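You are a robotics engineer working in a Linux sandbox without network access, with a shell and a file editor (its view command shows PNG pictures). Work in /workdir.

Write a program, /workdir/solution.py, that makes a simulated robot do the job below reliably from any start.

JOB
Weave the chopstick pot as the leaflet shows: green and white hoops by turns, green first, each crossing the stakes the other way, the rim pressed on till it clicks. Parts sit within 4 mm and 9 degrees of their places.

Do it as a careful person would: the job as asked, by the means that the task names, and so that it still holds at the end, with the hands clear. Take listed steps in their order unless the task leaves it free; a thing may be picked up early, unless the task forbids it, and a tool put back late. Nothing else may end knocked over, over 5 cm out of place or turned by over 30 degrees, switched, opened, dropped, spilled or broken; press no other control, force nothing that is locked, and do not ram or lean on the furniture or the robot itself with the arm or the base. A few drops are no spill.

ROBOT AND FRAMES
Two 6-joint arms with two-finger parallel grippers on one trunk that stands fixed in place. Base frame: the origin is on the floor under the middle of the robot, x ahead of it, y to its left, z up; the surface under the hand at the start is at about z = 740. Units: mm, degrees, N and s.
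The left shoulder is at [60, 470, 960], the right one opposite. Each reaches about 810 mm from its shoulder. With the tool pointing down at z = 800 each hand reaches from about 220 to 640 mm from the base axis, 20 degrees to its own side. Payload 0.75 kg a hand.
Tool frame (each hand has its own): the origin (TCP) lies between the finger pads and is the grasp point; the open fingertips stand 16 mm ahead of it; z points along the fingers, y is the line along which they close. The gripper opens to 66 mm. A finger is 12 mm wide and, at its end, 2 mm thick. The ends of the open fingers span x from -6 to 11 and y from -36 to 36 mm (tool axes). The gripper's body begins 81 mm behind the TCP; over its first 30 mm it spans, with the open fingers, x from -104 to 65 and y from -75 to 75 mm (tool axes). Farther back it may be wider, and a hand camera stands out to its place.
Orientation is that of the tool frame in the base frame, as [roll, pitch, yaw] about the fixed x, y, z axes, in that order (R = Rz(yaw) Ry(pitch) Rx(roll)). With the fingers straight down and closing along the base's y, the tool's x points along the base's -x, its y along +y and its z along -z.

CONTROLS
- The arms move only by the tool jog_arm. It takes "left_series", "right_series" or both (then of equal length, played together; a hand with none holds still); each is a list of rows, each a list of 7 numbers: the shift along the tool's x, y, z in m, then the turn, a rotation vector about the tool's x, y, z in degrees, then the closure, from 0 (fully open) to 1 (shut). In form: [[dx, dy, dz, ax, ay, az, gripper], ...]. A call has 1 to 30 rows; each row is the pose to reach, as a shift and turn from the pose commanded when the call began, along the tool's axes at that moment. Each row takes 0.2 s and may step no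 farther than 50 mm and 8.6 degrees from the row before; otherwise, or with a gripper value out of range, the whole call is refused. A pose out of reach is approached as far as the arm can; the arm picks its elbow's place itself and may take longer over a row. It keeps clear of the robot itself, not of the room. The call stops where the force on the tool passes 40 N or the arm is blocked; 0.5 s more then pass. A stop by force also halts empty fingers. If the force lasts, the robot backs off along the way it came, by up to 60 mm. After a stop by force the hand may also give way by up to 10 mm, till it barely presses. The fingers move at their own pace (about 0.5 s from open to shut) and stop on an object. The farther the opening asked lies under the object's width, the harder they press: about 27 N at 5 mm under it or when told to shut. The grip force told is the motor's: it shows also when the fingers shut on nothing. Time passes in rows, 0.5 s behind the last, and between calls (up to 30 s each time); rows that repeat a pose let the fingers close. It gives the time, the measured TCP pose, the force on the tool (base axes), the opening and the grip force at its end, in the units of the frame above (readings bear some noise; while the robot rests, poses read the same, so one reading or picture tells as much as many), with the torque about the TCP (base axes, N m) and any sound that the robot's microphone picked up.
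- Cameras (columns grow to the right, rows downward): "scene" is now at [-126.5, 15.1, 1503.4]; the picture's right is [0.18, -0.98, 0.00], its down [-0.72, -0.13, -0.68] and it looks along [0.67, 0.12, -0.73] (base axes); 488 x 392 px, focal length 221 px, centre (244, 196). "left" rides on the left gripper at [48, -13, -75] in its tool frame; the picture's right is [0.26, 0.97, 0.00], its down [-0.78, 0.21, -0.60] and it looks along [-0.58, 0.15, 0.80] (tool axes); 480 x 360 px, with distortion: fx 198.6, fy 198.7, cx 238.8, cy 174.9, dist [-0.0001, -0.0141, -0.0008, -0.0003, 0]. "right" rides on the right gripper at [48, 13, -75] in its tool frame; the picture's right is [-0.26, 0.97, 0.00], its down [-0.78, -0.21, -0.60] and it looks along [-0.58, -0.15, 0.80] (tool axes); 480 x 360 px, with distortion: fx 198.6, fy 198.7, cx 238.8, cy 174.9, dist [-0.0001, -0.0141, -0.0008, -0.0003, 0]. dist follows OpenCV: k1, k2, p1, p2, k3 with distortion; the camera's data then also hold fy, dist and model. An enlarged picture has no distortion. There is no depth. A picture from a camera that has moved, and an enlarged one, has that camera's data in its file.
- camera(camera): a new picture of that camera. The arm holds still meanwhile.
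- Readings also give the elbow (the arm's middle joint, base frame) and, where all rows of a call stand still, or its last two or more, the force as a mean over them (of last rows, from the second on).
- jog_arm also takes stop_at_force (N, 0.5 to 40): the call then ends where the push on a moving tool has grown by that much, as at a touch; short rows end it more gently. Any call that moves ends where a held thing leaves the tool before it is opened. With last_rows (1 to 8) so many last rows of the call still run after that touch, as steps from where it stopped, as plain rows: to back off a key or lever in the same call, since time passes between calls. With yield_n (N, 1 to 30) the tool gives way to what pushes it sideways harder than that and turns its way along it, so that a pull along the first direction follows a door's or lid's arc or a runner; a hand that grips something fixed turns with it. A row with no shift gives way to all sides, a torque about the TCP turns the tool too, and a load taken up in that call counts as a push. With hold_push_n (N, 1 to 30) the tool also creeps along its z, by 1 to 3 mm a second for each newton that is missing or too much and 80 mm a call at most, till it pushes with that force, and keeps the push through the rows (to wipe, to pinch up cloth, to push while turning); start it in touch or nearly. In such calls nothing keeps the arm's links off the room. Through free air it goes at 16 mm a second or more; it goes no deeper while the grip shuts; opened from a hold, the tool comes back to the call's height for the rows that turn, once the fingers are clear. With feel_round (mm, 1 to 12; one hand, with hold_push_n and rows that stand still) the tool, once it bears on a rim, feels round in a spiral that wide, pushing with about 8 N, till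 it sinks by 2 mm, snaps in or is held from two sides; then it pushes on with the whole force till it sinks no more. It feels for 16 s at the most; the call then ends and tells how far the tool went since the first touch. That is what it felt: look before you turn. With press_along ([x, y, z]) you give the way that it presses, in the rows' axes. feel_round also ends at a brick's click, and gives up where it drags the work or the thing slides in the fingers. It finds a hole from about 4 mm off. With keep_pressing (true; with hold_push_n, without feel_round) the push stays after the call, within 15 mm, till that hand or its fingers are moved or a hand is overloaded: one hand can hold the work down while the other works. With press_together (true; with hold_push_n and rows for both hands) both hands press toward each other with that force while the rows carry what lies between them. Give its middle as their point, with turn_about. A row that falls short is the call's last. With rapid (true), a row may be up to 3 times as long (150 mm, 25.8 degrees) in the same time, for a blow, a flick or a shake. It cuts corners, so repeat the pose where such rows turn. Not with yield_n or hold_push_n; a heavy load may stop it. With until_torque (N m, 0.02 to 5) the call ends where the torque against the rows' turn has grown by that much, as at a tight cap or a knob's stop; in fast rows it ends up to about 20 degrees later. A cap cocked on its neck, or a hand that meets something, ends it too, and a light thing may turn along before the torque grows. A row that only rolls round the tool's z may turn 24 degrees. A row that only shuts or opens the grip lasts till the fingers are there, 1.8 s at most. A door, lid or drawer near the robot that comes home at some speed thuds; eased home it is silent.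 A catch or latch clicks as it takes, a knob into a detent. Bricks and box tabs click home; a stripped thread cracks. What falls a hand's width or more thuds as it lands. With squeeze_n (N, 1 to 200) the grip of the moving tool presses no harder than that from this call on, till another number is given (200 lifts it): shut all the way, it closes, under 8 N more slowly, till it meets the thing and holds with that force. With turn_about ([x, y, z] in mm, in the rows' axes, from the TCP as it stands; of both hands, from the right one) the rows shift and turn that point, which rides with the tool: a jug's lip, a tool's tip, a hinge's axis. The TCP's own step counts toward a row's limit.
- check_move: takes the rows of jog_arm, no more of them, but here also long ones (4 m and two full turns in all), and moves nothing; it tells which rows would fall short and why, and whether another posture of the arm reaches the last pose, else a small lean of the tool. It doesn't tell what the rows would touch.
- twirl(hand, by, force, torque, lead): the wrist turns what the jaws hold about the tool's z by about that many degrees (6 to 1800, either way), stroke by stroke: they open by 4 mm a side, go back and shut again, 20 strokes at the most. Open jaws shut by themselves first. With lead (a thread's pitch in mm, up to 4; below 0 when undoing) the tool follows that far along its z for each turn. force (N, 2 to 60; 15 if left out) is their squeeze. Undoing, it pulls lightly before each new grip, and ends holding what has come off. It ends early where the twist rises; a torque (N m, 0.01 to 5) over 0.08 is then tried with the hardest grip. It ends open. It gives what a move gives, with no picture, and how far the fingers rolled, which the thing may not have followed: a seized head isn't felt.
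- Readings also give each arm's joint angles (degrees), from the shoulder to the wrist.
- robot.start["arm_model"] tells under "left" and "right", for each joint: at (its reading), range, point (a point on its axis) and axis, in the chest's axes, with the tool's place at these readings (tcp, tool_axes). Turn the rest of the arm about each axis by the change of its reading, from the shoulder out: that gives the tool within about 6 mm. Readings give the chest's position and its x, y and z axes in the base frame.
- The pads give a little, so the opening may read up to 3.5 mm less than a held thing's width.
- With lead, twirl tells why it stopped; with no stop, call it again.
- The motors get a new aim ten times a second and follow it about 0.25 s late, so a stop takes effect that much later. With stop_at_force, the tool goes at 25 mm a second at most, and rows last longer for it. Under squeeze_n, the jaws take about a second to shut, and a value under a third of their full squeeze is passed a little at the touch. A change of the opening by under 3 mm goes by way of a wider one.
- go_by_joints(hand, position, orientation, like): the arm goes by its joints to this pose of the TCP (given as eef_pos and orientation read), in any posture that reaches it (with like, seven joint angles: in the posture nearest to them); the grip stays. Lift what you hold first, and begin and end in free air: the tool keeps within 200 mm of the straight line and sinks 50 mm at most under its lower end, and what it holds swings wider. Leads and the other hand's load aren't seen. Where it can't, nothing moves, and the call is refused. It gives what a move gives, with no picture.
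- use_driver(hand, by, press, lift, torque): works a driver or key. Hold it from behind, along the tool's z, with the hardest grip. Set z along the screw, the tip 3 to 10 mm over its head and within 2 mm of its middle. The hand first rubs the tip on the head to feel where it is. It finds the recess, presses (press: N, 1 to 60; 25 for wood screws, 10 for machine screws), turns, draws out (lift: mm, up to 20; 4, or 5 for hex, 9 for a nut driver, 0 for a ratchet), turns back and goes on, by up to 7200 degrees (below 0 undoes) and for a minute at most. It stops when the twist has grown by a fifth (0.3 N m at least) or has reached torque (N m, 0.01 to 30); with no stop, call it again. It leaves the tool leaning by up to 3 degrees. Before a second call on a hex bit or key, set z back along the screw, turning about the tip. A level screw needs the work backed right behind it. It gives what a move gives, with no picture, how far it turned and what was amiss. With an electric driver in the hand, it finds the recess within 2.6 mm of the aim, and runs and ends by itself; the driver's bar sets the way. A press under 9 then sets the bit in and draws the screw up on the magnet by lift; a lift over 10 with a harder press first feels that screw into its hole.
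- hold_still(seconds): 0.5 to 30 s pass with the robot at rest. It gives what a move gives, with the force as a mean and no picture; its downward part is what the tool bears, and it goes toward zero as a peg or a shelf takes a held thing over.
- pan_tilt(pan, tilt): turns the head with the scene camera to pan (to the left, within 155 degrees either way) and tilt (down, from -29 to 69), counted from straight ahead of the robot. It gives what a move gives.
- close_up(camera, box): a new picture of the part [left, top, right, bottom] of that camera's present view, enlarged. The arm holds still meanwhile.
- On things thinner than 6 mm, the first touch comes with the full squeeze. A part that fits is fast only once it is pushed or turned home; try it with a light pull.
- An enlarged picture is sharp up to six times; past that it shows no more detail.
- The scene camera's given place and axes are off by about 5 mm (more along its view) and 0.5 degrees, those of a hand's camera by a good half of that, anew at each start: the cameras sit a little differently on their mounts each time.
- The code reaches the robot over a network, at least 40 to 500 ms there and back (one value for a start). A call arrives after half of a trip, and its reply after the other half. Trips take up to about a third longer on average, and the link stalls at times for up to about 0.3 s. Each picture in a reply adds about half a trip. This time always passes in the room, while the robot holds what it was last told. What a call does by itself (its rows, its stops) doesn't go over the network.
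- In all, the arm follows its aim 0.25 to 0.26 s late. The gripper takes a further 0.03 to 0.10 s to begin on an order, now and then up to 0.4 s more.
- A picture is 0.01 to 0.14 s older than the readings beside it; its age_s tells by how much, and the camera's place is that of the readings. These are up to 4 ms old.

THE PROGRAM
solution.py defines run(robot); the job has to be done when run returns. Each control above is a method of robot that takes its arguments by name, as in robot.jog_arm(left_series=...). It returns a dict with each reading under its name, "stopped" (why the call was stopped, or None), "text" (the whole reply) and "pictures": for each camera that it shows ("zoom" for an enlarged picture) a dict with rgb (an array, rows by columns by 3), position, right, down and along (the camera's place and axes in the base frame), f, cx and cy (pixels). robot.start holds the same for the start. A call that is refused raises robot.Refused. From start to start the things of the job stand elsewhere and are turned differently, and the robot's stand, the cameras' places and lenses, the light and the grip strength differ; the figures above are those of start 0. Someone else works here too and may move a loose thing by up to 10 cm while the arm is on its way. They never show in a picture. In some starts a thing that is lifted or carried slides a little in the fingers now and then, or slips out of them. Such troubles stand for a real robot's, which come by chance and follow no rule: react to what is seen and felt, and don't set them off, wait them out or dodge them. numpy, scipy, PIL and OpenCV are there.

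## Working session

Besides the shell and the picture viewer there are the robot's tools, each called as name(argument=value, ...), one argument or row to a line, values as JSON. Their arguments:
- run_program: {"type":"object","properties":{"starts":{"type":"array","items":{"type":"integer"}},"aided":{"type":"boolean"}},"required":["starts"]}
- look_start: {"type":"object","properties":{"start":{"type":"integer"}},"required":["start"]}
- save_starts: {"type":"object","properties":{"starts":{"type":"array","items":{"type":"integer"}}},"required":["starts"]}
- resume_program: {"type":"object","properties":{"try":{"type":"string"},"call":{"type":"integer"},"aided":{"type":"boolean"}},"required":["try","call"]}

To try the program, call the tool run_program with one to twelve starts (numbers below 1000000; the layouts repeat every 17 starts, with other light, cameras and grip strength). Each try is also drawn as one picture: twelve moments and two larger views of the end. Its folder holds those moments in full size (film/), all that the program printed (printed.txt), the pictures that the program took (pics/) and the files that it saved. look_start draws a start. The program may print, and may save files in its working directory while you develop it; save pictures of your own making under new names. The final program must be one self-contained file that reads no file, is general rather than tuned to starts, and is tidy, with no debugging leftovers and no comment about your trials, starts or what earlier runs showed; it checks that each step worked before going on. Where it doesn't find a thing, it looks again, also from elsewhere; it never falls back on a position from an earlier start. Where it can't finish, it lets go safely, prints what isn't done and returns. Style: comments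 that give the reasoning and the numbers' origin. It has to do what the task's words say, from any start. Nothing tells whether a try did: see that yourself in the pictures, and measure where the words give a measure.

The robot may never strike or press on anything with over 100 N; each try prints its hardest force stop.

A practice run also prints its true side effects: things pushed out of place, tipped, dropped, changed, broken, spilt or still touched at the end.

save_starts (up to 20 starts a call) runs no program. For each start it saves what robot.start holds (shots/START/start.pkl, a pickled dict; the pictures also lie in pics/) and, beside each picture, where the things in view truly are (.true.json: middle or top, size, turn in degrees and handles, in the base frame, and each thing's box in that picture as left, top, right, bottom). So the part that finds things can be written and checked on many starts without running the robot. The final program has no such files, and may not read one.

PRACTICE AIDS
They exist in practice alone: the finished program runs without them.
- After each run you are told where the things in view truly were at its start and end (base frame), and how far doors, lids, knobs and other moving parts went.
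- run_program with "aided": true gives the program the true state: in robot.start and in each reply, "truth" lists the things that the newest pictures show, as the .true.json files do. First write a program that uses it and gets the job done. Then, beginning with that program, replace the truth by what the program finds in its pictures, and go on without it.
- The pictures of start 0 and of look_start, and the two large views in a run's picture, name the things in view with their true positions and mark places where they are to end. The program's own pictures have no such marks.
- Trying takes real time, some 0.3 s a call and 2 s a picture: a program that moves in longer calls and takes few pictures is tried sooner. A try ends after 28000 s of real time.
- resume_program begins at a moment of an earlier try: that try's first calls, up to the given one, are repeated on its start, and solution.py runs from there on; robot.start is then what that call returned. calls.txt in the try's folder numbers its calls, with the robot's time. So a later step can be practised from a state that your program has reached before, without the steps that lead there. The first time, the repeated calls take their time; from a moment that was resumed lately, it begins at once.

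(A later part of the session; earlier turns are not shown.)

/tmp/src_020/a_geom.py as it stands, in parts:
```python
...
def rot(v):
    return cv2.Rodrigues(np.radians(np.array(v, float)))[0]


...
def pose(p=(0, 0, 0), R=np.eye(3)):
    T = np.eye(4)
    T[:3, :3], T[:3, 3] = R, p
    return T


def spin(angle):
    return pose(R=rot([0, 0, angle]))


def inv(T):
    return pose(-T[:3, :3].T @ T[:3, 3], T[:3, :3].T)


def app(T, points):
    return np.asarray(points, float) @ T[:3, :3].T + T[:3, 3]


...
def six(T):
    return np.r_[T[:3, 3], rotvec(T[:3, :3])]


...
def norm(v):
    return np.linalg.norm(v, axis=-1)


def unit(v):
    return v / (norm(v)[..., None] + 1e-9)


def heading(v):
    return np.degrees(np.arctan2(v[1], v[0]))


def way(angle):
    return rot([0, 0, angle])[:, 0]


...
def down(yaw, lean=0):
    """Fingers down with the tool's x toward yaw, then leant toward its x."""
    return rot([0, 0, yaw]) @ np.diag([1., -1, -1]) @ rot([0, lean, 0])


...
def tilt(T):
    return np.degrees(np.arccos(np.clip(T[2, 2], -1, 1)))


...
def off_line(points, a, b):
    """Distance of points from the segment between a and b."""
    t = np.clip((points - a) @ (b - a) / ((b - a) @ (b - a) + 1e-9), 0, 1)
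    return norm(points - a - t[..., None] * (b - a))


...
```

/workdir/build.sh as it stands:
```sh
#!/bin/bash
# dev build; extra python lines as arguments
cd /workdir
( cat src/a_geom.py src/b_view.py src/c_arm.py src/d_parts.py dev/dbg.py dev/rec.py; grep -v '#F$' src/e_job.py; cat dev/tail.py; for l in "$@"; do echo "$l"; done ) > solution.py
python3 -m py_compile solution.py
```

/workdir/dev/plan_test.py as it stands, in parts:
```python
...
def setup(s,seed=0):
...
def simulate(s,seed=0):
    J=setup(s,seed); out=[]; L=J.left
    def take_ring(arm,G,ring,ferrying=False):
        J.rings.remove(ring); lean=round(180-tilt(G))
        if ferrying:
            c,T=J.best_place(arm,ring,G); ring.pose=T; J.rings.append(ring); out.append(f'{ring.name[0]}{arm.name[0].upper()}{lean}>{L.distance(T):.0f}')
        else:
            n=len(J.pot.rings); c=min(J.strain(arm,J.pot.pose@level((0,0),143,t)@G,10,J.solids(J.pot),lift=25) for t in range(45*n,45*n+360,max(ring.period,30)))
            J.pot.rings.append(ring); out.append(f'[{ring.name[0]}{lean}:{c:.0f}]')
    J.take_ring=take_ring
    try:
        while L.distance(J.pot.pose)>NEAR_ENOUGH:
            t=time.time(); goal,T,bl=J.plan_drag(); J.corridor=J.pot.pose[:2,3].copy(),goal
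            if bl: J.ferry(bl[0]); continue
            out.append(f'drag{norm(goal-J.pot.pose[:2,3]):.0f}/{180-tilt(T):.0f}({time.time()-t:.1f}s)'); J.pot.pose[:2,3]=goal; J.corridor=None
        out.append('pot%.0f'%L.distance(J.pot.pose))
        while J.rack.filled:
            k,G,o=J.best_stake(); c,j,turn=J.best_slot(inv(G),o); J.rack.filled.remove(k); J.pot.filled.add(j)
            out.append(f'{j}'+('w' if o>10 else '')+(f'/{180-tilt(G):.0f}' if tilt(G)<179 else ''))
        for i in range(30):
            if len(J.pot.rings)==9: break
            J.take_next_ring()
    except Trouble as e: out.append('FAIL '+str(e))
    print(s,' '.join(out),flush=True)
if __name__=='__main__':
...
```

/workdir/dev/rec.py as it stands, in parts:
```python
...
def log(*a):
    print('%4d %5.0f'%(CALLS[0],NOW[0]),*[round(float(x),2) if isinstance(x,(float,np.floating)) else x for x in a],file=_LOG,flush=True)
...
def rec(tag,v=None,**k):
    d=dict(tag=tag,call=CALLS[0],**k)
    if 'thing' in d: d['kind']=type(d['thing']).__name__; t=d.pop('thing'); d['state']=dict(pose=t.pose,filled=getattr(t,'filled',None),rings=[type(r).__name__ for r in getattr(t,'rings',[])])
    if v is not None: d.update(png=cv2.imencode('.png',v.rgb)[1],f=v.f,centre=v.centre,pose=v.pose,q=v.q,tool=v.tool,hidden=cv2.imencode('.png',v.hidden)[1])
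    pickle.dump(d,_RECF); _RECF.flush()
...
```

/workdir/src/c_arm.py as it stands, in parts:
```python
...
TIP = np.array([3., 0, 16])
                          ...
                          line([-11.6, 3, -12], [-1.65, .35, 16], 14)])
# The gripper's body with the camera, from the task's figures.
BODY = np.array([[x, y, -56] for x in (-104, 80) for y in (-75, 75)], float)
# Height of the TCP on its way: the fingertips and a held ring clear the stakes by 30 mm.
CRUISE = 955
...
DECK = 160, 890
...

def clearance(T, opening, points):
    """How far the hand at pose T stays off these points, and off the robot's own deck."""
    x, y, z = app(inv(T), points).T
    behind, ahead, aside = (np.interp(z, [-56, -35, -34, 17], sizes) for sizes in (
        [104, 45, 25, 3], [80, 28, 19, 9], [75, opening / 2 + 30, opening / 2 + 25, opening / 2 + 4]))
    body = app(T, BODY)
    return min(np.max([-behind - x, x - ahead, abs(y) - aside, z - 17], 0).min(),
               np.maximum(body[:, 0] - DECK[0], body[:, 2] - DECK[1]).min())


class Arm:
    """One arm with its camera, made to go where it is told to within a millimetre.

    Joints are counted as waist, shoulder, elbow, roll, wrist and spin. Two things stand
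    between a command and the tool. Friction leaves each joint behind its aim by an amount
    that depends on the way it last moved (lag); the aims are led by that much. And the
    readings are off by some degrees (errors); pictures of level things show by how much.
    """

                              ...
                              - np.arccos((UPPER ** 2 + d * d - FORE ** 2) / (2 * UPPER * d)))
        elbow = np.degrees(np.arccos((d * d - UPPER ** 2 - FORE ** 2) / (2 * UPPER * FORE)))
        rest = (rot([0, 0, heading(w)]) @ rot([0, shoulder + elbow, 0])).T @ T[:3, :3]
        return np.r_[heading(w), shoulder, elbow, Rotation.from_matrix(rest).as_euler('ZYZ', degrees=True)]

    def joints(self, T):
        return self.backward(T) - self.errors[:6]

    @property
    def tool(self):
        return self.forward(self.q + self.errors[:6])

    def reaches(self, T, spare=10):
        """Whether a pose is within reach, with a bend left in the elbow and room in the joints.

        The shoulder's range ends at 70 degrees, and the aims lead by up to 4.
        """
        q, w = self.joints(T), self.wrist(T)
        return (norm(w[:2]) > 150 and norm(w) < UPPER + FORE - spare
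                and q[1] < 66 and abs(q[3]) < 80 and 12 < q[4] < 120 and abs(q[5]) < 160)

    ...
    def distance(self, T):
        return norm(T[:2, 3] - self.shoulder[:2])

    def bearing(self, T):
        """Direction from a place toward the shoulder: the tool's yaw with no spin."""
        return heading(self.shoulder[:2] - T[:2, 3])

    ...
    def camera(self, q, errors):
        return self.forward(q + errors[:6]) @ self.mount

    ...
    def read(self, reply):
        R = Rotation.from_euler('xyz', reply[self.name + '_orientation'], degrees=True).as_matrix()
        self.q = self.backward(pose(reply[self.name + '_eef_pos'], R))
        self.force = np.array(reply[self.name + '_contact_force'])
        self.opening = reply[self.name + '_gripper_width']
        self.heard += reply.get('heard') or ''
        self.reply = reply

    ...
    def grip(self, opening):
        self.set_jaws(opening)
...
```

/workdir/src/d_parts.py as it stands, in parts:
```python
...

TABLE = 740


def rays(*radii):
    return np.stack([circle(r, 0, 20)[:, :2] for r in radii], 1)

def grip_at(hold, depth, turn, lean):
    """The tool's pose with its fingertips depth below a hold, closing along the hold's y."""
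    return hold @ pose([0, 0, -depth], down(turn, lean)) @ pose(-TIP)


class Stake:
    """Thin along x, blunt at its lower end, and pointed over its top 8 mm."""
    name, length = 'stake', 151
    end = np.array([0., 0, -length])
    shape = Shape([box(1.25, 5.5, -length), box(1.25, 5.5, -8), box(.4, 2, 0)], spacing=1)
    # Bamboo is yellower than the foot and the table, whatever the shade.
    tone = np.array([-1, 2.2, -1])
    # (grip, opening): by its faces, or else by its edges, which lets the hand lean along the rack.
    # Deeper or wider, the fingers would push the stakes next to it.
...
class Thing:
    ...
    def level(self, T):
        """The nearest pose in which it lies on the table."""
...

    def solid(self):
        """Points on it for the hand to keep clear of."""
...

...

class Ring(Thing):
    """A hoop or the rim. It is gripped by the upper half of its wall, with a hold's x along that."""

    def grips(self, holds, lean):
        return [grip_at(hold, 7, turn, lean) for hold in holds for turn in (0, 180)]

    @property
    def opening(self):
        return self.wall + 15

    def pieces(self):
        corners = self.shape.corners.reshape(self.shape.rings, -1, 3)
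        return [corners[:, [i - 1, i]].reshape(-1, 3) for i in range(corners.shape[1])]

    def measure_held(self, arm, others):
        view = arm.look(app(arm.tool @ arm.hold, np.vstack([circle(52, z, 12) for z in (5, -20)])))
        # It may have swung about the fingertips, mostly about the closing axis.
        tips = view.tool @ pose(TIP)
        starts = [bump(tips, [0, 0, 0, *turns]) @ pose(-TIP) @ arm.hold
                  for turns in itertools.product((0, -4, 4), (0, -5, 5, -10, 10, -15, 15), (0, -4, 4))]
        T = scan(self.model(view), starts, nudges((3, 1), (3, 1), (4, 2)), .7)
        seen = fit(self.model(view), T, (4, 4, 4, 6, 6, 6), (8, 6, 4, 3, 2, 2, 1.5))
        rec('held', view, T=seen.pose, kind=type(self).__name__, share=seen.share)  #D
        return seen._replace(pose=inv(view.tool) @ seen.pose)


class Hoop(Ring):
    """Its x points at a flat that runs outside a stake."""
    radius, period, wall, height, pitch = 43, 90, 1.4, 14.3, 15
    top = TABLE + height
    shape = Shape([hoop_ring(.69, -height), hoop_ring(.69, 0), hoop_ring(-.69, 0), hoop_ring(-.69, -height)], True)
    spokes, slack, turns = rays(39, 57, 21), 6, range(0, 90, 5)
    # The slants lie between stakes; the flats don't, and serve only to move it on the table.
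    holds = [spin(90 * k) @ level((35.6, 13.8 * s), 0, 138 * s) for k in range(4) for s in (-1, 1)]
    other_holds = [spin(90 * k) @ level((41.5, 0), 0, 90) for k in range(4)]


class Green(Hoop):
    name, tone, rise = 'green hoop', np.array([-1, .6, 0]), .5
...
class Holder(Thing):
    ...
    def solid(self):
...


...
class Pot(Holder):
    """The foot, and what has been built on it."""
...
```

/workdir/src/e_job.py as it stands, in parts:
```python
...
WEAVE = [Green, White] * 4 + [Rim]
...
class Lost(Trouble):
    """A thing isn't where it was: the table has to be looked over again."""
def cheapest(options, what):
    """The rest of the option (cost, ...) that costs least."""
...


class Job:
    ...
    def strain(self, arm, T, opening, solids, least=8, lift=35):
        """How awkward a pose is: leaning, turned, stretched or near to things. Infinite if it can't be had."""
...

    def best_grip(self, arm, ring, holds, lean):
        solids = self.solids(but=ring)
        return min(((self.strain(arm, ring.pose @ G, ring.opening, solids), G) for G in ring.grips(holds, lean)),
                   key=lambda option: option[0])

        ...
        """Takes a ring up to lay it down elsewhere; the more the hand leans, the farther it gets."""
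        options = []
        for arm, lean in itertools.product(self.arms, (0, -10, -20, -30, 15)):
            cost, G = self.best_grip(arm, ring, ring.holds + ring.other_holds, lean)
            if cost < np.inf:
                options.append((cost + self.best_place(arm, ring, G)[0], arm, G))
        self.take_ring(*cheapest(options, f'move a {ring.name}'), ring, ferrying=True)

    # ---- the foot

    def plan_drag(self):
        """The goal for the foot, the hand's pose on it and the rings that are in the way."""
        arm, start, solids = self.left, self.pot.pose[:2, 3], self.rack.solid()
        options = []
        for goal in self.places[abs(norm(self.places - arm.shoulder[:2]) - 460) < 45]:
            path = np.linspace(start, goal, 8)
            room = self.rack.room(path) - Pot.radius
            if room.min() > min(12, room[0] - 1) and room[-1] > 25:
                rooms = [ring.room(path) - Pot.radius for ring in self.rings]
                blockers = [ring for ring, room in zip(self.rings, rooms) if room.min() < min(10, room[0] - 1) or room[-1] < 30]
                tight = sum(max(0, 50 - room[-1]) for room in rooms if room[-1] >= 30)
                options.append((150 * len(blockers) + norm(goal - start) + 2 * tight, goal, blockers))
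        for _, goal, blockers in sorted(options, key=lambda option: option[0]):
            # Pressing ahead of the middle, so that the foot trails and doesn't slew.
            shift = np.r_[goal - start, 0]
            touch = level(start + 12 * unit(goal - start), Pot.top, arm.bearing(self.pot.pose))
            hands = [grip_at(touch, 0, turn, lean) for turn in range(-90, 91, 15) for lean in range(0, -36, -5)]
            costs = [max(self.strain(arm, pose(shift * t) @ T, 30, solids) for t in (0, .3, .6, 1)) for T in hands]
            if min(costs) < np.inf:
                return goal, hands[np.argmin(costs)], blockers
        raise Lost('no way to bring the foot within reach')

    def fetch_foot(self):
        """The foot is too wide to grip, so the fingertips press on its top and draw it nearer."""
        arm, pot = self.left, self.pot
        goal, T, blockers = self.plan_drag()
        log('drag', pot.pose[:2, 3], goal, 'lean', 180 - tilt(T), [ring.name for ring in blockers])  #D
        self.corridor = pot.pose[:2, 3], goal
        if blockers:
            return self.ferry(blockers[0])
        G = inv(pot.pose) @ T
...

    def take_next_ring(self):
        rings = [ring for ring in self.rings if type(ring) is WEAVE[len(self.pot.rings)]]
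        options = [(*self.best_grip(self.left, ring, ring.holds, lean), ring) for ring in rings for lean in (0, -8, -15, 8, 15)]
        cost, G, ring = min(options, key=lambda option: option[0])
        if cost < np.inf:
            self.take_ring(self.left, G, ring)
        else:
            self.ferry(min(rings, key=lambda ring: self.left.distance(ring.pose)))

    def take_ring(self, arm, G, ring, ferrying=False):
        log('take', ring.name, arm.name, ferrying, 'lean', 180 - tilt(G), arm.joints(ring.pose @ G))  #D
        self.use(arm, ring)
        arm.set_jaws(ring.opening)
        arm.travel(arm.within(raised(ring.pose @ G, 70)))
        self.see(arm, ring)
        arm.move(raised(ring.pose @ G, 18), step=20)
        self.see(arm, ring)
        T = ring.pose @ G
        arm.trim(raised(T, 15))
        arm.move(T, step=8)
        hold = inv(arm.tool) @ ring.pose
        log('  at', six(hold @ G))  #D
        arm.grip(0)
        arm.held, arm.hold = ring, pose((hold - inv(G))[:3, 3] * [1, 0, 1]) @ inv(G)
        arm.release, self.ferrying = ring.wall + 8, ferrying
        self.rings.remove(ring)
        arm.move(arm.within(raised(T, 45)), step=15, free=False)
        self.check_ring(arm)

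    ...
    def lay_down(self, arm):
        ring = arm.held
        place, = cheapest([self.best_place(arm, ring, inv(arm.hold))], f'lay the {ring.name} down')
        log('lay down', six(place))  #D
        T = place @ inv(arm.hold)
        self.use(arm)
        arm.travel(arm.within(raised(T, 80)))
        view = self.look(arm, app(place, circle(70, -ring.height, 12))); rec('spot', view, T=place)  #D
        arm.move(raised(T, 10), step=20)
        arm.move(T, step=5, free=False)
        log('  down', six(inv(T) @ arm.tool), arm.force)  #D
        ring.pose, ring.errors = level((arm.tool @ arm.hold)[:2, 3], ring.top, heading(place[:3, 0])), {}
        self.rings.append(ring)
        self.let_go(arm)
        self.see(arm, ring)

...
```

View /tmp/m.png

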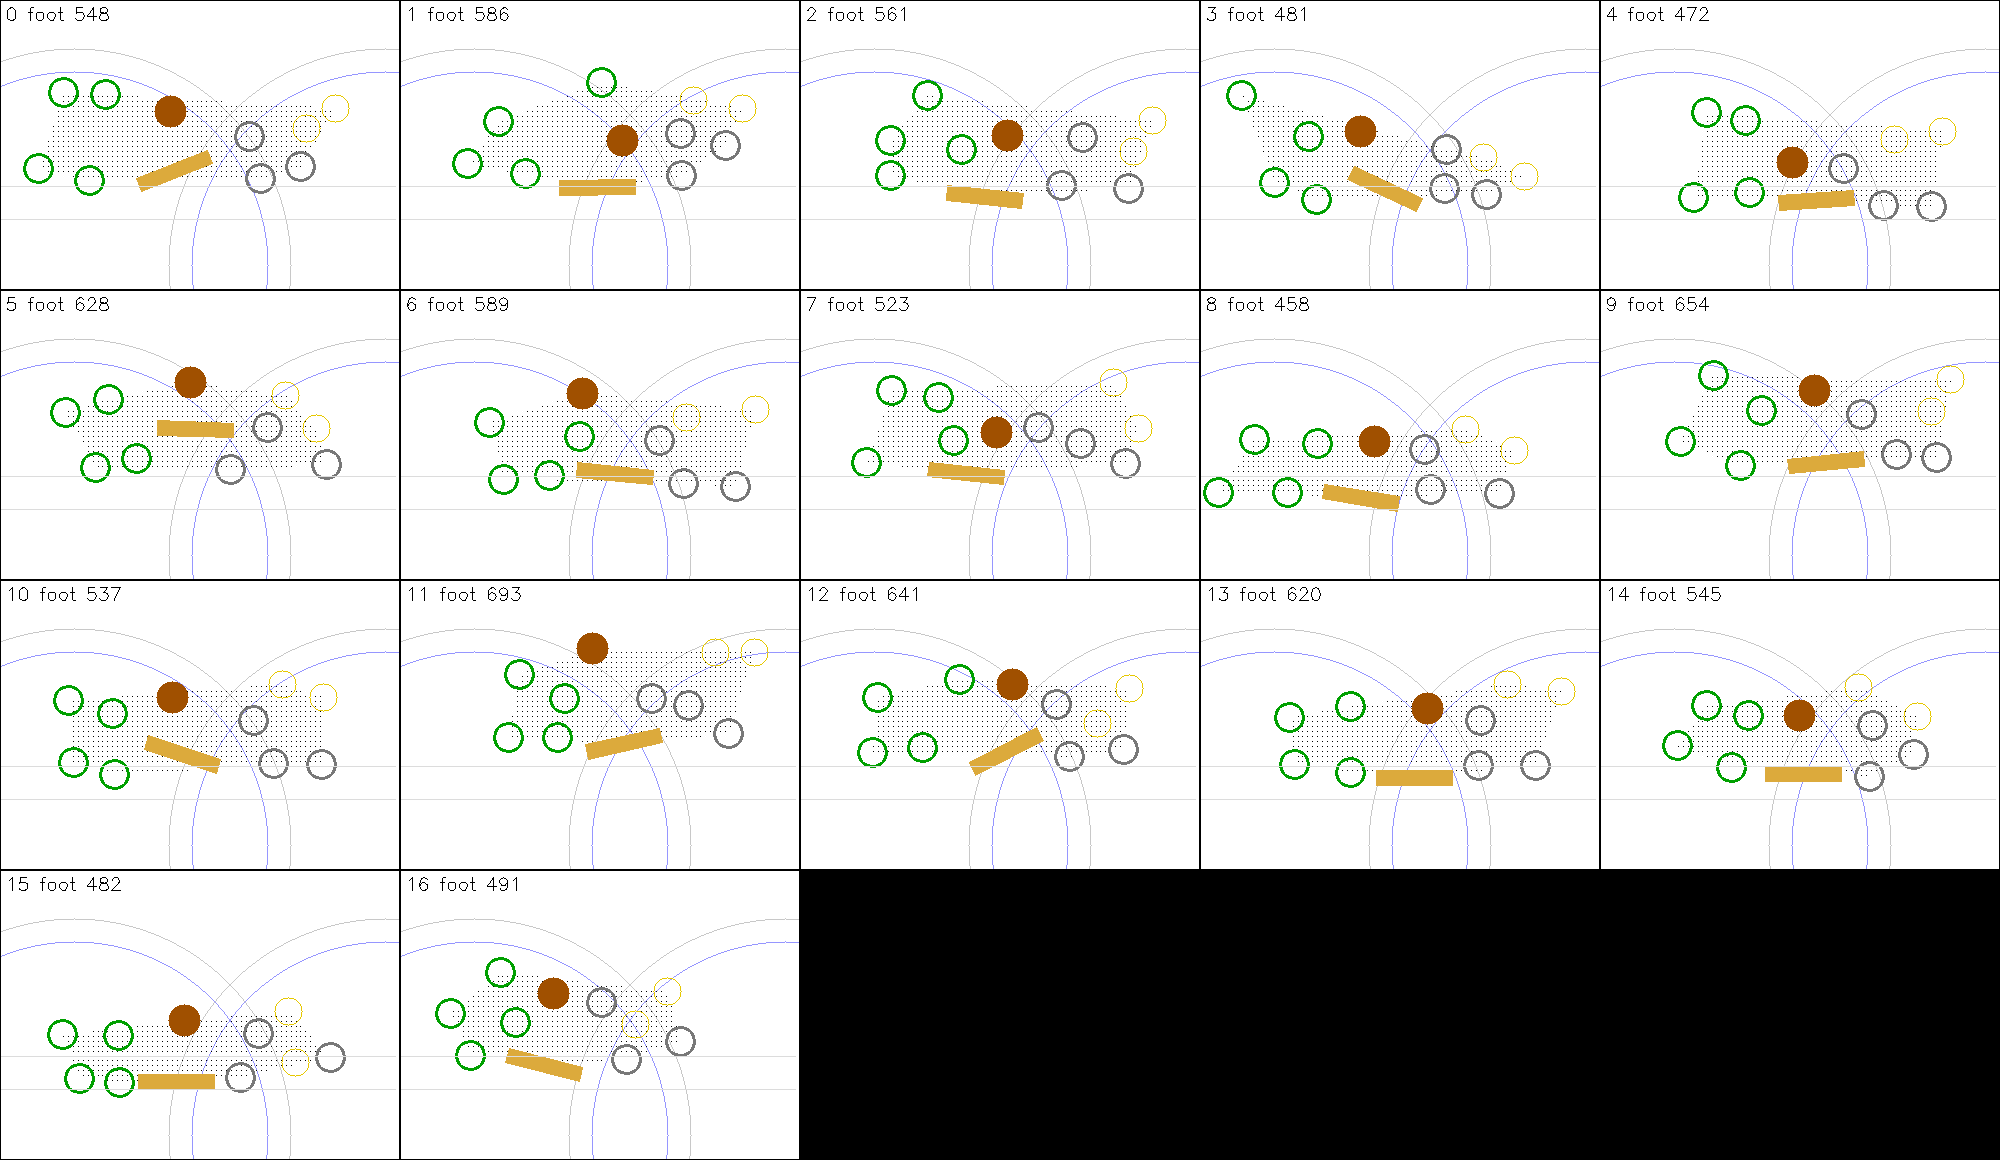

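```bash
cd /workdir && cat > /tmp/ed.py <<'EOF'
def sub(f,a,b,n=1):
    s=open(f).read(); assert s.count(a)>=1,(f,a); assert n!=1 or s.count(a)==1,(f,a,s.count(a)); open(f,'w').write(s.replace(a,b))
def between(f,a,b,new):
    s=open(f).read(); i=s.index(a); j=s.index(b,i) if b else len(s); open(f,'w').write(s[:i]+new+s[j:])
A='/workdir/src/c_arm.py'; B='/workdir/src/b_view.py'; D='/workdir/src/d_parts.py'; E='/workdir/src/e_job.py'; G='/workdir/src/a_geom.py'
EOF
python3 - <<'EOF'
exec(open('/tmp/ed.py').read())
between(D,"def grip_at(","class Stake",'''def grip_at(hold, depth, turn, lean, roll=0):
    """The tool's pose with its fingertips depth below a hold, closing along the hold's y.

    It leans about its closing axis, and rolls so that the fingers point toward the hold's y.
    """
    return hold @ pose([0, 0, -depth], rot([roll, 0, 0]) @ down(turn, lean)) @ pose(-TIP)


''')
between(D,"class Ring(Thing)","    @property\n    def opening",'''class Ring(Thing):
    """A hoop or the rim. It is gripped by the upper half of its wall; a hold's y points inward."""
    rolls = (0,)

    def grips(self, holds, lean):
        """Pairs of the tool's pose on the ring, and the ring's pose in the tool once the jaws have shut."""
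        return [(grip_at(hold, 7 - roll / 26, turn, lean, roll), inv(grip_at(hold, 7, turn, lean)))
                for hold in holds for turn in (0, 180) for roll in self.rolls if np.hypot(lean, roll) < 35]

''')
sub(D,"holds = [spin(90 * k) @ level((35.6, 13.8 * s), 0, 138 * s) for k in range(4) for s in (-1, 1)]",
"holds = [spin(90 * k) @ level((35.6, 13.8 * s), 0, 90 + 48 * s) for k in range(4) for s in (-1, 1)]")
sub(D,'''    other_holds = [spin(90 * k) @ level((41.5, 0), 0, 90) for k in range(4)]
''','''    other_holds = [spin(90 * k) @ level((41.5, 0), 0, 90) for k in range(4)]
    # A rolled hand reaches farther; the pads then tip the thin wall up square to them.
    rolls = (0, 10, 18, 26)
''')
between(E,"    def best_grip(","    # ---- the foot",'''    def best_grip(self, arm, ring, T, holds, leans):
        """(cost, tool on the ring, ring in the tool) for a ring at pose T; the camera's side shows it best."""
        solids = self.solids(but=ring)
        return min(((self.strain(arm, T @ G, ring.opening, solids) + abs(lean) / 2 + 4 * (hold[1, 3] * arm.side > 0), G, hold)
                    for lean in leans for G, hold in ring.grips(holds, lean)), key=lambda option: option[0])

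    def weaving_grip(self, ring, T):
        """Leaning by over 15 degrees, the camera would lose sight of the foot."""
        return self.best_grip(self.left, ring, T, ring.holds, (0, -8, 8, -15, 15))

    def best_place(self, arm, ring, hold, shun=None):
        """(cost, pose) of a free place for a ring so held, where the left arm gets at it well."""
        others, solids = [thing for thing in self.things if thing is not ring], self.solids(but=ring)
        room = np.min([thing.room(self.places) for thing in others], 0) - ring.radius
        # The hand needs 135 mm from the middle of the pot to come down beside its stakes.
        off_pot = off_line(self.places, *(self.corridor or [self.pot.pose[:2, 3]] * 2))
        far, own = (norm(self.places - some.shoulder[:2]) for some in (self.left, arm))
        costs = np.maximum(0, abs(far - 430) - 110) / 2 + np.maximum(0, 30 - room) + np.maximum(0, 170 - off_pot) / 4 + own / 100
        costs[(room < 12) | (off_pot < 135) | (np.maximum(far, own) > 680) | (norm(self.places - ring.pose[:2, 3]) < 40)] = np.inf
        for i in np.argsort(costs)[:np.isfinite(costs).sum()]:
            T = level(self.places[i], ring.top)
            T = T @ spin(arm.bearing(T) - heading(hold[0, :2]))
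            cost, T = min(((self.strain(arm, T @ spin(turn) @ inv(hold), ring.opening, solids), T @ spin(turn))
                           for turn in range(-120, 121, 20)), key=lambda option: option[0])
            if cost < np.inf:
                # If the left arm can't weave it from there, it must at least be able to bring it nearer.
                onward = self.weaving_grip(ring, T)[0]
                if onward == np.inf and arm is self.right:
                    onward = 60 + self.best_grip(self.left, ring, T, ring.holds + ring.other_holds, (-20, -30))[0]
                if onward < np.inf:
                    return costs[i] + cost + onward, T
        return np.inf, None

    def ferry(self, ring):
        """Takes a ring up to lay it down elsewhere; the more the hand leans, the farther it gets."""
        options = []
        for arm, lean in itertools.product(self.arms, (0, -12, -22, -30)):
            cost, G, hold = self.best_grip(arm, ring, ring.pose, ring.holds + ring.other_holds, [lean])
            if cost < np.inf:
                options.append((cost + self.best_place(arm, ring, hold)[0], arm, G, hold))
        self.take_ring(ring, *cheapest(options, f'move a {ring.name}'), ferrying=True)

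''')
sub(E,"def best_place(self, arm, ring, hold, shun=None)","def best_place(self, arm, ring, hold)")
between(E,"    def take_next_ring(","        log('take', ring.name",'''    def take_next_ring(self):
        rings = [ring for ring in self.rings if type(ring) is WEAVE[len(self.pot.rings)]]
        cost, G, hold, ring = min(((*self.weaving_grip(ring, ring.pose), ring) for ring in rings), key=lambda option: option[0])
        if cost < np.inf:
            self.take_ring(ring, self.left, G, hold)
        else:
            self.ferry(min(rings, key=lambda ring: self.left.distance(ring.pose)))

    def take_ring(self, ring, arm, G, hold, ferrying=False):
''')
sub(E,'''        hold = inv(arm.tool) @ ring.pose
        log('  at', six(hold @ G))  #D
        arm.grip(0)
        arm.held, arm.hold = ring, pose((hold - inv(G))[:3, 3] * [1, 0, 1]) @ inv(G)
''','''        # The pads centre it along their closing axis.
        arm.held, arm.hold = ring, pose((inv(arm.tool) @ T)[:3, 3] * [1, 0, 1]) @ hold
        log('  at', six(inv(arm.tool) @ T))  #D
        arm.grip(0)
''')
sub(E,"self.best_place(arm, ring, inv(arm.hold))","self.best_place(arm, ring, arm.hold)")
sub(E,'''            touch = level(start + 12 * unit(goal - start), Pot.top, arm.bearing(self.pot.pose))
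            hands = [grip_at(touch, 0, turn, lean) for turn in range(-90, 91, 15) for lean in range(0, -36, -5)]
''','''            touches = [level(start + ahead * unit(goal - start), Pot.top, arm.bearing(self.pot.pose)) for ahead in (15, 30)]
            hands = [grip_at(touch, 0, turn, lean) for touch in touches
                     for turn in range(-90, 91, 15) for lean in range(0, -41, -5)]
''')
P='/workdir/dev/plan_test.py'
between(P,"    def take_ring(","    J.take_ring=",'''    def take_ring(ring,arm,G,hold,ferrying=False):
        J.rings.remove(ring); lean='%d/%d'%(round(180-tilt(hold)),round(180-tilt(G)))
        if ferrying:
            c,T=J.best_place(arm,ring,hold); ring.pose=T; J.rings.append(ring); out.append(f'{ring.name[0]}{arm.name[0].upper()}{lean}>{L.distance(T):.0f}')
        else:
            n=len(J.pot.rings); c=min(J.strain(arm,J.pot.pose@level((0,0),143,t)@inv(hold),10,J.solids(J.pot),lift=25) for t in range(45*n,45*n+360,max(ring.period,30)))
            J.pot.rings.append(ring); out.append(f'[{ring.name[0]}{lean}]' if c<40 else f'[{ring.name[0]}{lean}:{c:.0f}]')
''')
sub(P,"print(s,' '.join(out),flush=True)","print(s,' '.join(out).replace('0/0',''),'%.0fs'%(time.time()-t0),flush=True)")
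sub(P,"J=setup(s,seed); out=[]","t0=time.time(); J=setup(s,seed); out=[]")
EOF
./build.sh && (timeout 560 python3 dev/plan_test.py "range(9)" > /tmp/p1.txt 2>&1 & timeout 560 python3 dev/plan_test.py "range(9,17)" > /tmp/p2.txt 2>&1; wait; cat /tmp/p1.txt /tmp/p2.txt)
```

```text
0 drag47/0(2.0s) pot505 5 4 6 3 7 2 0 1 [g] [w0/10] [g] [w8/27] [g] wR>546 [w] [g] wR>546 [w] rR>546 [r] 30s
1 drag99/0(1.9s) pot495 5 6 4 7 3 0 2 1 [g] wR>603 [w15/18] [g] wR>603 [w15/18] [g] wR>603 [w15/18] FAIL no way to move a green hoop 21s
2 drag79/0(2.1s) pot497 2 3 1 4 0 5 7 6 [g] [w15/15] [g] wR>580 wL>374 [w] [g] wR12/12>580 [w] [g] wR22/22>580 [w] rR>580 [r8/8] 25s
3 pot481 7 6 0 5 1 4 2 3 [g] [w] [g] [w8/13] [g] wR>537 [w] [g] wR>537 [w] rR>537 [r] 17s
4 pot473 7 0 6 1 5 2 4 3 [g] [w] [g] wR>587 [w8/8] [g] wR>587 [w0/10] [g] wR>587 [w8/8] rR>587 [r8/8] 17s
5 gL>411 drag170/25(0.9s) pot502 0 1 7 2 6 3 5/9 4/18 [g] [w] [g] wR>533 [w] [g] wR>533 [w] [g] wR>533 [w] rR>533 [r] 27s
6 drag128/5(1.2s) pot494 3 4 2 5 1 6 0 7/9 [g] [w8/27] [g] [w8/27] [g] wR>575 [w] [g] wR>587 [w] rR>575 [r] 21s
7 pot523 0 1 7 2 6 3 5 4 [g] [w15/30] [g] wR>546 [w] [g] wR>546 [w] [g] wR>546 [w] rR>546 [r] 24s
8 pot458 3 4 2 5 1 6 0 7 [g] [w] [g] [w] [g] wR>527 [w] [g0/10] wR>527 [w] rR>527 [r] 23s
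9 gL>397 drag158/20(1.5s) pot498 1 0 2 7 3 6/9 4w/24 5w/24 [g] wR>617 [w15/15] [g] wR>617 [w8/13] [g] wR12/12>593 [w8/13] [g] wR>617 [w15/15] rR>617 [r15/15] 42s
10 drag33/0(1.8s) pot505 4 5 3 6 2 7 1 0 [g] [w15/23] [g] [w0/26] [g] wR>573 [w0/10] [g] wR>554 [w] rR>573 [r8/8] 16s
11 FAIL no way to bring the foot within reach 66s
12 drag146/25(1.0s) pot496 6 7 5 0 4 1 3 2w/24 [g] [w15/18] [g] wR>626 [w8/13] [g] wR>626 [w8/13] [g] wR>626 [w8/13] rR>626 rL22/22>321 [r] 32s
13 drag125/20(1.3s) pot496 1 2 0 3 7 4 6 5 [g] wR>587 [w15/15] [g] wR>587 [w15/18] [g] wR>587 [w15/15] [g] wR12/12>587 [w8/13] rR>587 [r15/15] 28s
14 drag54/0(2.0s) pot495 5 6 4 7 3 0 2 1 [g] wL22/22>487 [w] [g] wR>583 [w15/15] [g] wR>583 [w15/15] [g] wR>583 [w15/18] rR22/22>583 [r15/15] 32s
15 pot482 3 4 2 5 1 6 0 7 [g] [w0/10] [g] [w8/20] [g] wR>536 [w] [g0/18] wR>536 [w0/18] rR>536 [r] 20s
16 pot491 7 0 6 1 5 2 4 3 [g] [w] [g] [w0/10] [g] wR>479 [w] [g] wR>479 [w] [r8/8] 21s
```

```bash
cd /workdir && python3 - <<'EOF'
exec(open('/tmp/ed.py').read())
between(A,"# The gripper's body with","# Height of the TCP",'''# Corners of the gripper's body, from the task's figures, and of its camera.
BODY = np.array([[x, side * y, z] for x, y, z in ((-104, 75, -81), (65, 75, -81), (80, 35, -56)) for side in (-1, 1)], float)
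''')
between(A,"def clearance(","class Arm",'''def clearance(T, opening, points):
    """How far the hand at pose T stays off these points, and its body off the table and the robot's own deck."""
    x, y, z = app(inv(T), points).T
    half = opening / 2
    behind, ahead, aside = (np.interp(z, [-81, -80, -56, -55, -35, -34, 17], sizes) for sizes in (
        [104, 45, 45, 45, 45, 25, 3], [80, 80, 80, 28, 28, 19, 9], [75, *[half + 30] * 4, half + 25, half + 4]))
    body = app(T, BODY)
    return min(np.max([-behind - x, x - ahead, abs(y) - aside, z - 17], 0).min(), body[:, 2].min() - TABLE,
               np.maximum(body[:, 0] - DECK[0], body[:, 2] - DECK[1]).min())


''')
sub(D,"TABLE = 740\n\n\n","")
sub(A,"# Height of the TCP on its way","TABLE = 740\n# Height of the TCP on its way")
sub(D,"rolls = (0, 10, 18, 26)","rolls = (0, 10, 18, 26, 34)")
sub(D,"np.hypot(lean, roll) < 35","np.hypot(lean, roll) < 42")
sub(A,"and q[1] < 66 and abs","and q[1] < 67 and abs")
sub(A,"the aims lead by up to 4","the aims lead by up to 3")
between(E,"    def plan_drag(","    def fetch_foot(",'''    def plan_drag(self):
        """The goal for the foot, the hand's pose on it and the rings that are in the way.

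        If the hand has no room to lean all the way there, the goal is only a first stage.
        """
        arm, start, solids = self.left, self.pot.pose[:2, 3], self.rack.solid()
        far = norm(self.places - arm.shoulder[:2])
        options = []
        for goal, distance in zip(self.places, far):
            path = np.linspace(start, goal, 8)
            room = self.rack.room(path) - Pot.radius
            if 415 < distance < max(505, arm.distance(self.pot.pose) - 50) and room.min() > min(12, room[0] - 1) and room[-1] > 25:
                rooms = [ring.room(path) - Pot.radius for ring in self.rings]
                blockers = [ring for ring, room in zip(self.rings, rooms) if room.min() < min(10, room[0] - 1) or room[-1] < 30]
                tight = sum(max(0, 50 - room[-1]) for room in rooms if room[-1] >= 30)
                short = (distance > 505) * (400 + 3 * (distance - 505))
                options.append((150 * len(blockers) + norm(goal - start) + 2 * tight + short, goal, blockers))
        for _, goal, blockers in sorted(options, key=lambda option: option[0]):
            # Pressing ahead of the middle, so that the foot trails and doesn't slew.
            touches = [level(start + ahead * unit(goal - start), Pot.top, arm.bearing(self.pot.pose)) for ahead in (15, 30)]
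            hands = [grip_at(touch, 0, turn, lean) for touch in touches
                     for turn in range(-60, 61, 20) for lean in range(0, -41, -5)]
            hands = [T for T in hands if arm.reaches(T)]
            costs = [max(self.strain(arm, pose([*(goal - start) * t, 0]) @ T, 30, solids) for t in (0, .3, .6, 1)) for T in hands]
            if min(costs, default=np.inf) < np.inf:
                return goal, hands[np.argmin(costs)], blockers
        raise Lost('no way to bring the foot within reach')

''')
EOF
./build.sh && (timeout 560 python3 dev/plan_test.py "[1,5,9]" > /tmp/p1.txt 2>&1 & timeout 560 python3 dev/plan_test.py "[11,12,13]" > /tmp/p2.txt 2>&1; wait; cat /tmp/p1.txt /tmp/p2.txt)
```

```text
1 drag99/5(1.0s) pot495 5 6 4 7 3 0 2 1 [g] [w0/34] [g] wR>603 [w15/18] [g] wR>603 [w15/18] [g0/34] wR>603 [w0/10] rR>603 [r8/8] 21s
5 gL>411 drag170/20(0.3s) pot502 0 1 7 2 6 3 5/9 4/18 [g] [w] [g] wR>533 [w] [g] wR>533 [w] [g] wR>533 [w] rR>533 [r] 30s
9 gL>397 drag158/20(0.3s) pot498 1 0 2 7 3 6/9 4w/24 5w/24 [g] wR>617 [w15/15] [g] wR12/12>605 [w8/8] [g] wR>605 [w8/8] [g] wR>617 [w15/15] rR12/12>593 [r] 29s
11 gL>538 gL22/22>644 drag254/40(1.1s) pot497 2 3 1 4 0 5/18 7w/24 6w/24 [g] wL0/34>397 [w] [g] wR>668 [w8/27] [g] wR>668 [w8/27] [g0/18] wR12/12>624 [w0/10] rR22/22>613 [r15/15] 41s
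12 drag146/20(0.6s) pot496 6 7 5 0 4 1 3 2w/24 [g] [w15/18] [g] wR>626 [w0/10] [g] wR>626 [w0/10] [g] wR>626 [w0/10] rR>626 rL22/22>321 [r] 35s
13 drag125/15(0.5s) pot496 1 2 0 3 7 4 6 5 [g] [w8/27] [g] wR>587 [w15/18] [g] wR>587 [w15/15] [g] wR>587 [w8/13] rR>587 [r] 20s
```

```bash
cd /workdir && python3 - <<'EOF'
exec(open('/tmp/ed.py').read())
sub('dev/rec.py',"    d=dict(tag=tag,call=CALLS[0],**k)\n","    d=dict(tag=tag,call=CALLS[0],**k)\n    if v is not None and TRUTH[0] is not None: d['truth']=TRUTH[0]\n")
EOF
./build.sh && python3 -m pyflakes solution.py 2>/dev/null | head; df -h /workdir | tail -1
```

```text
/dev/vda        252G  2.3G   79G   3% /
```

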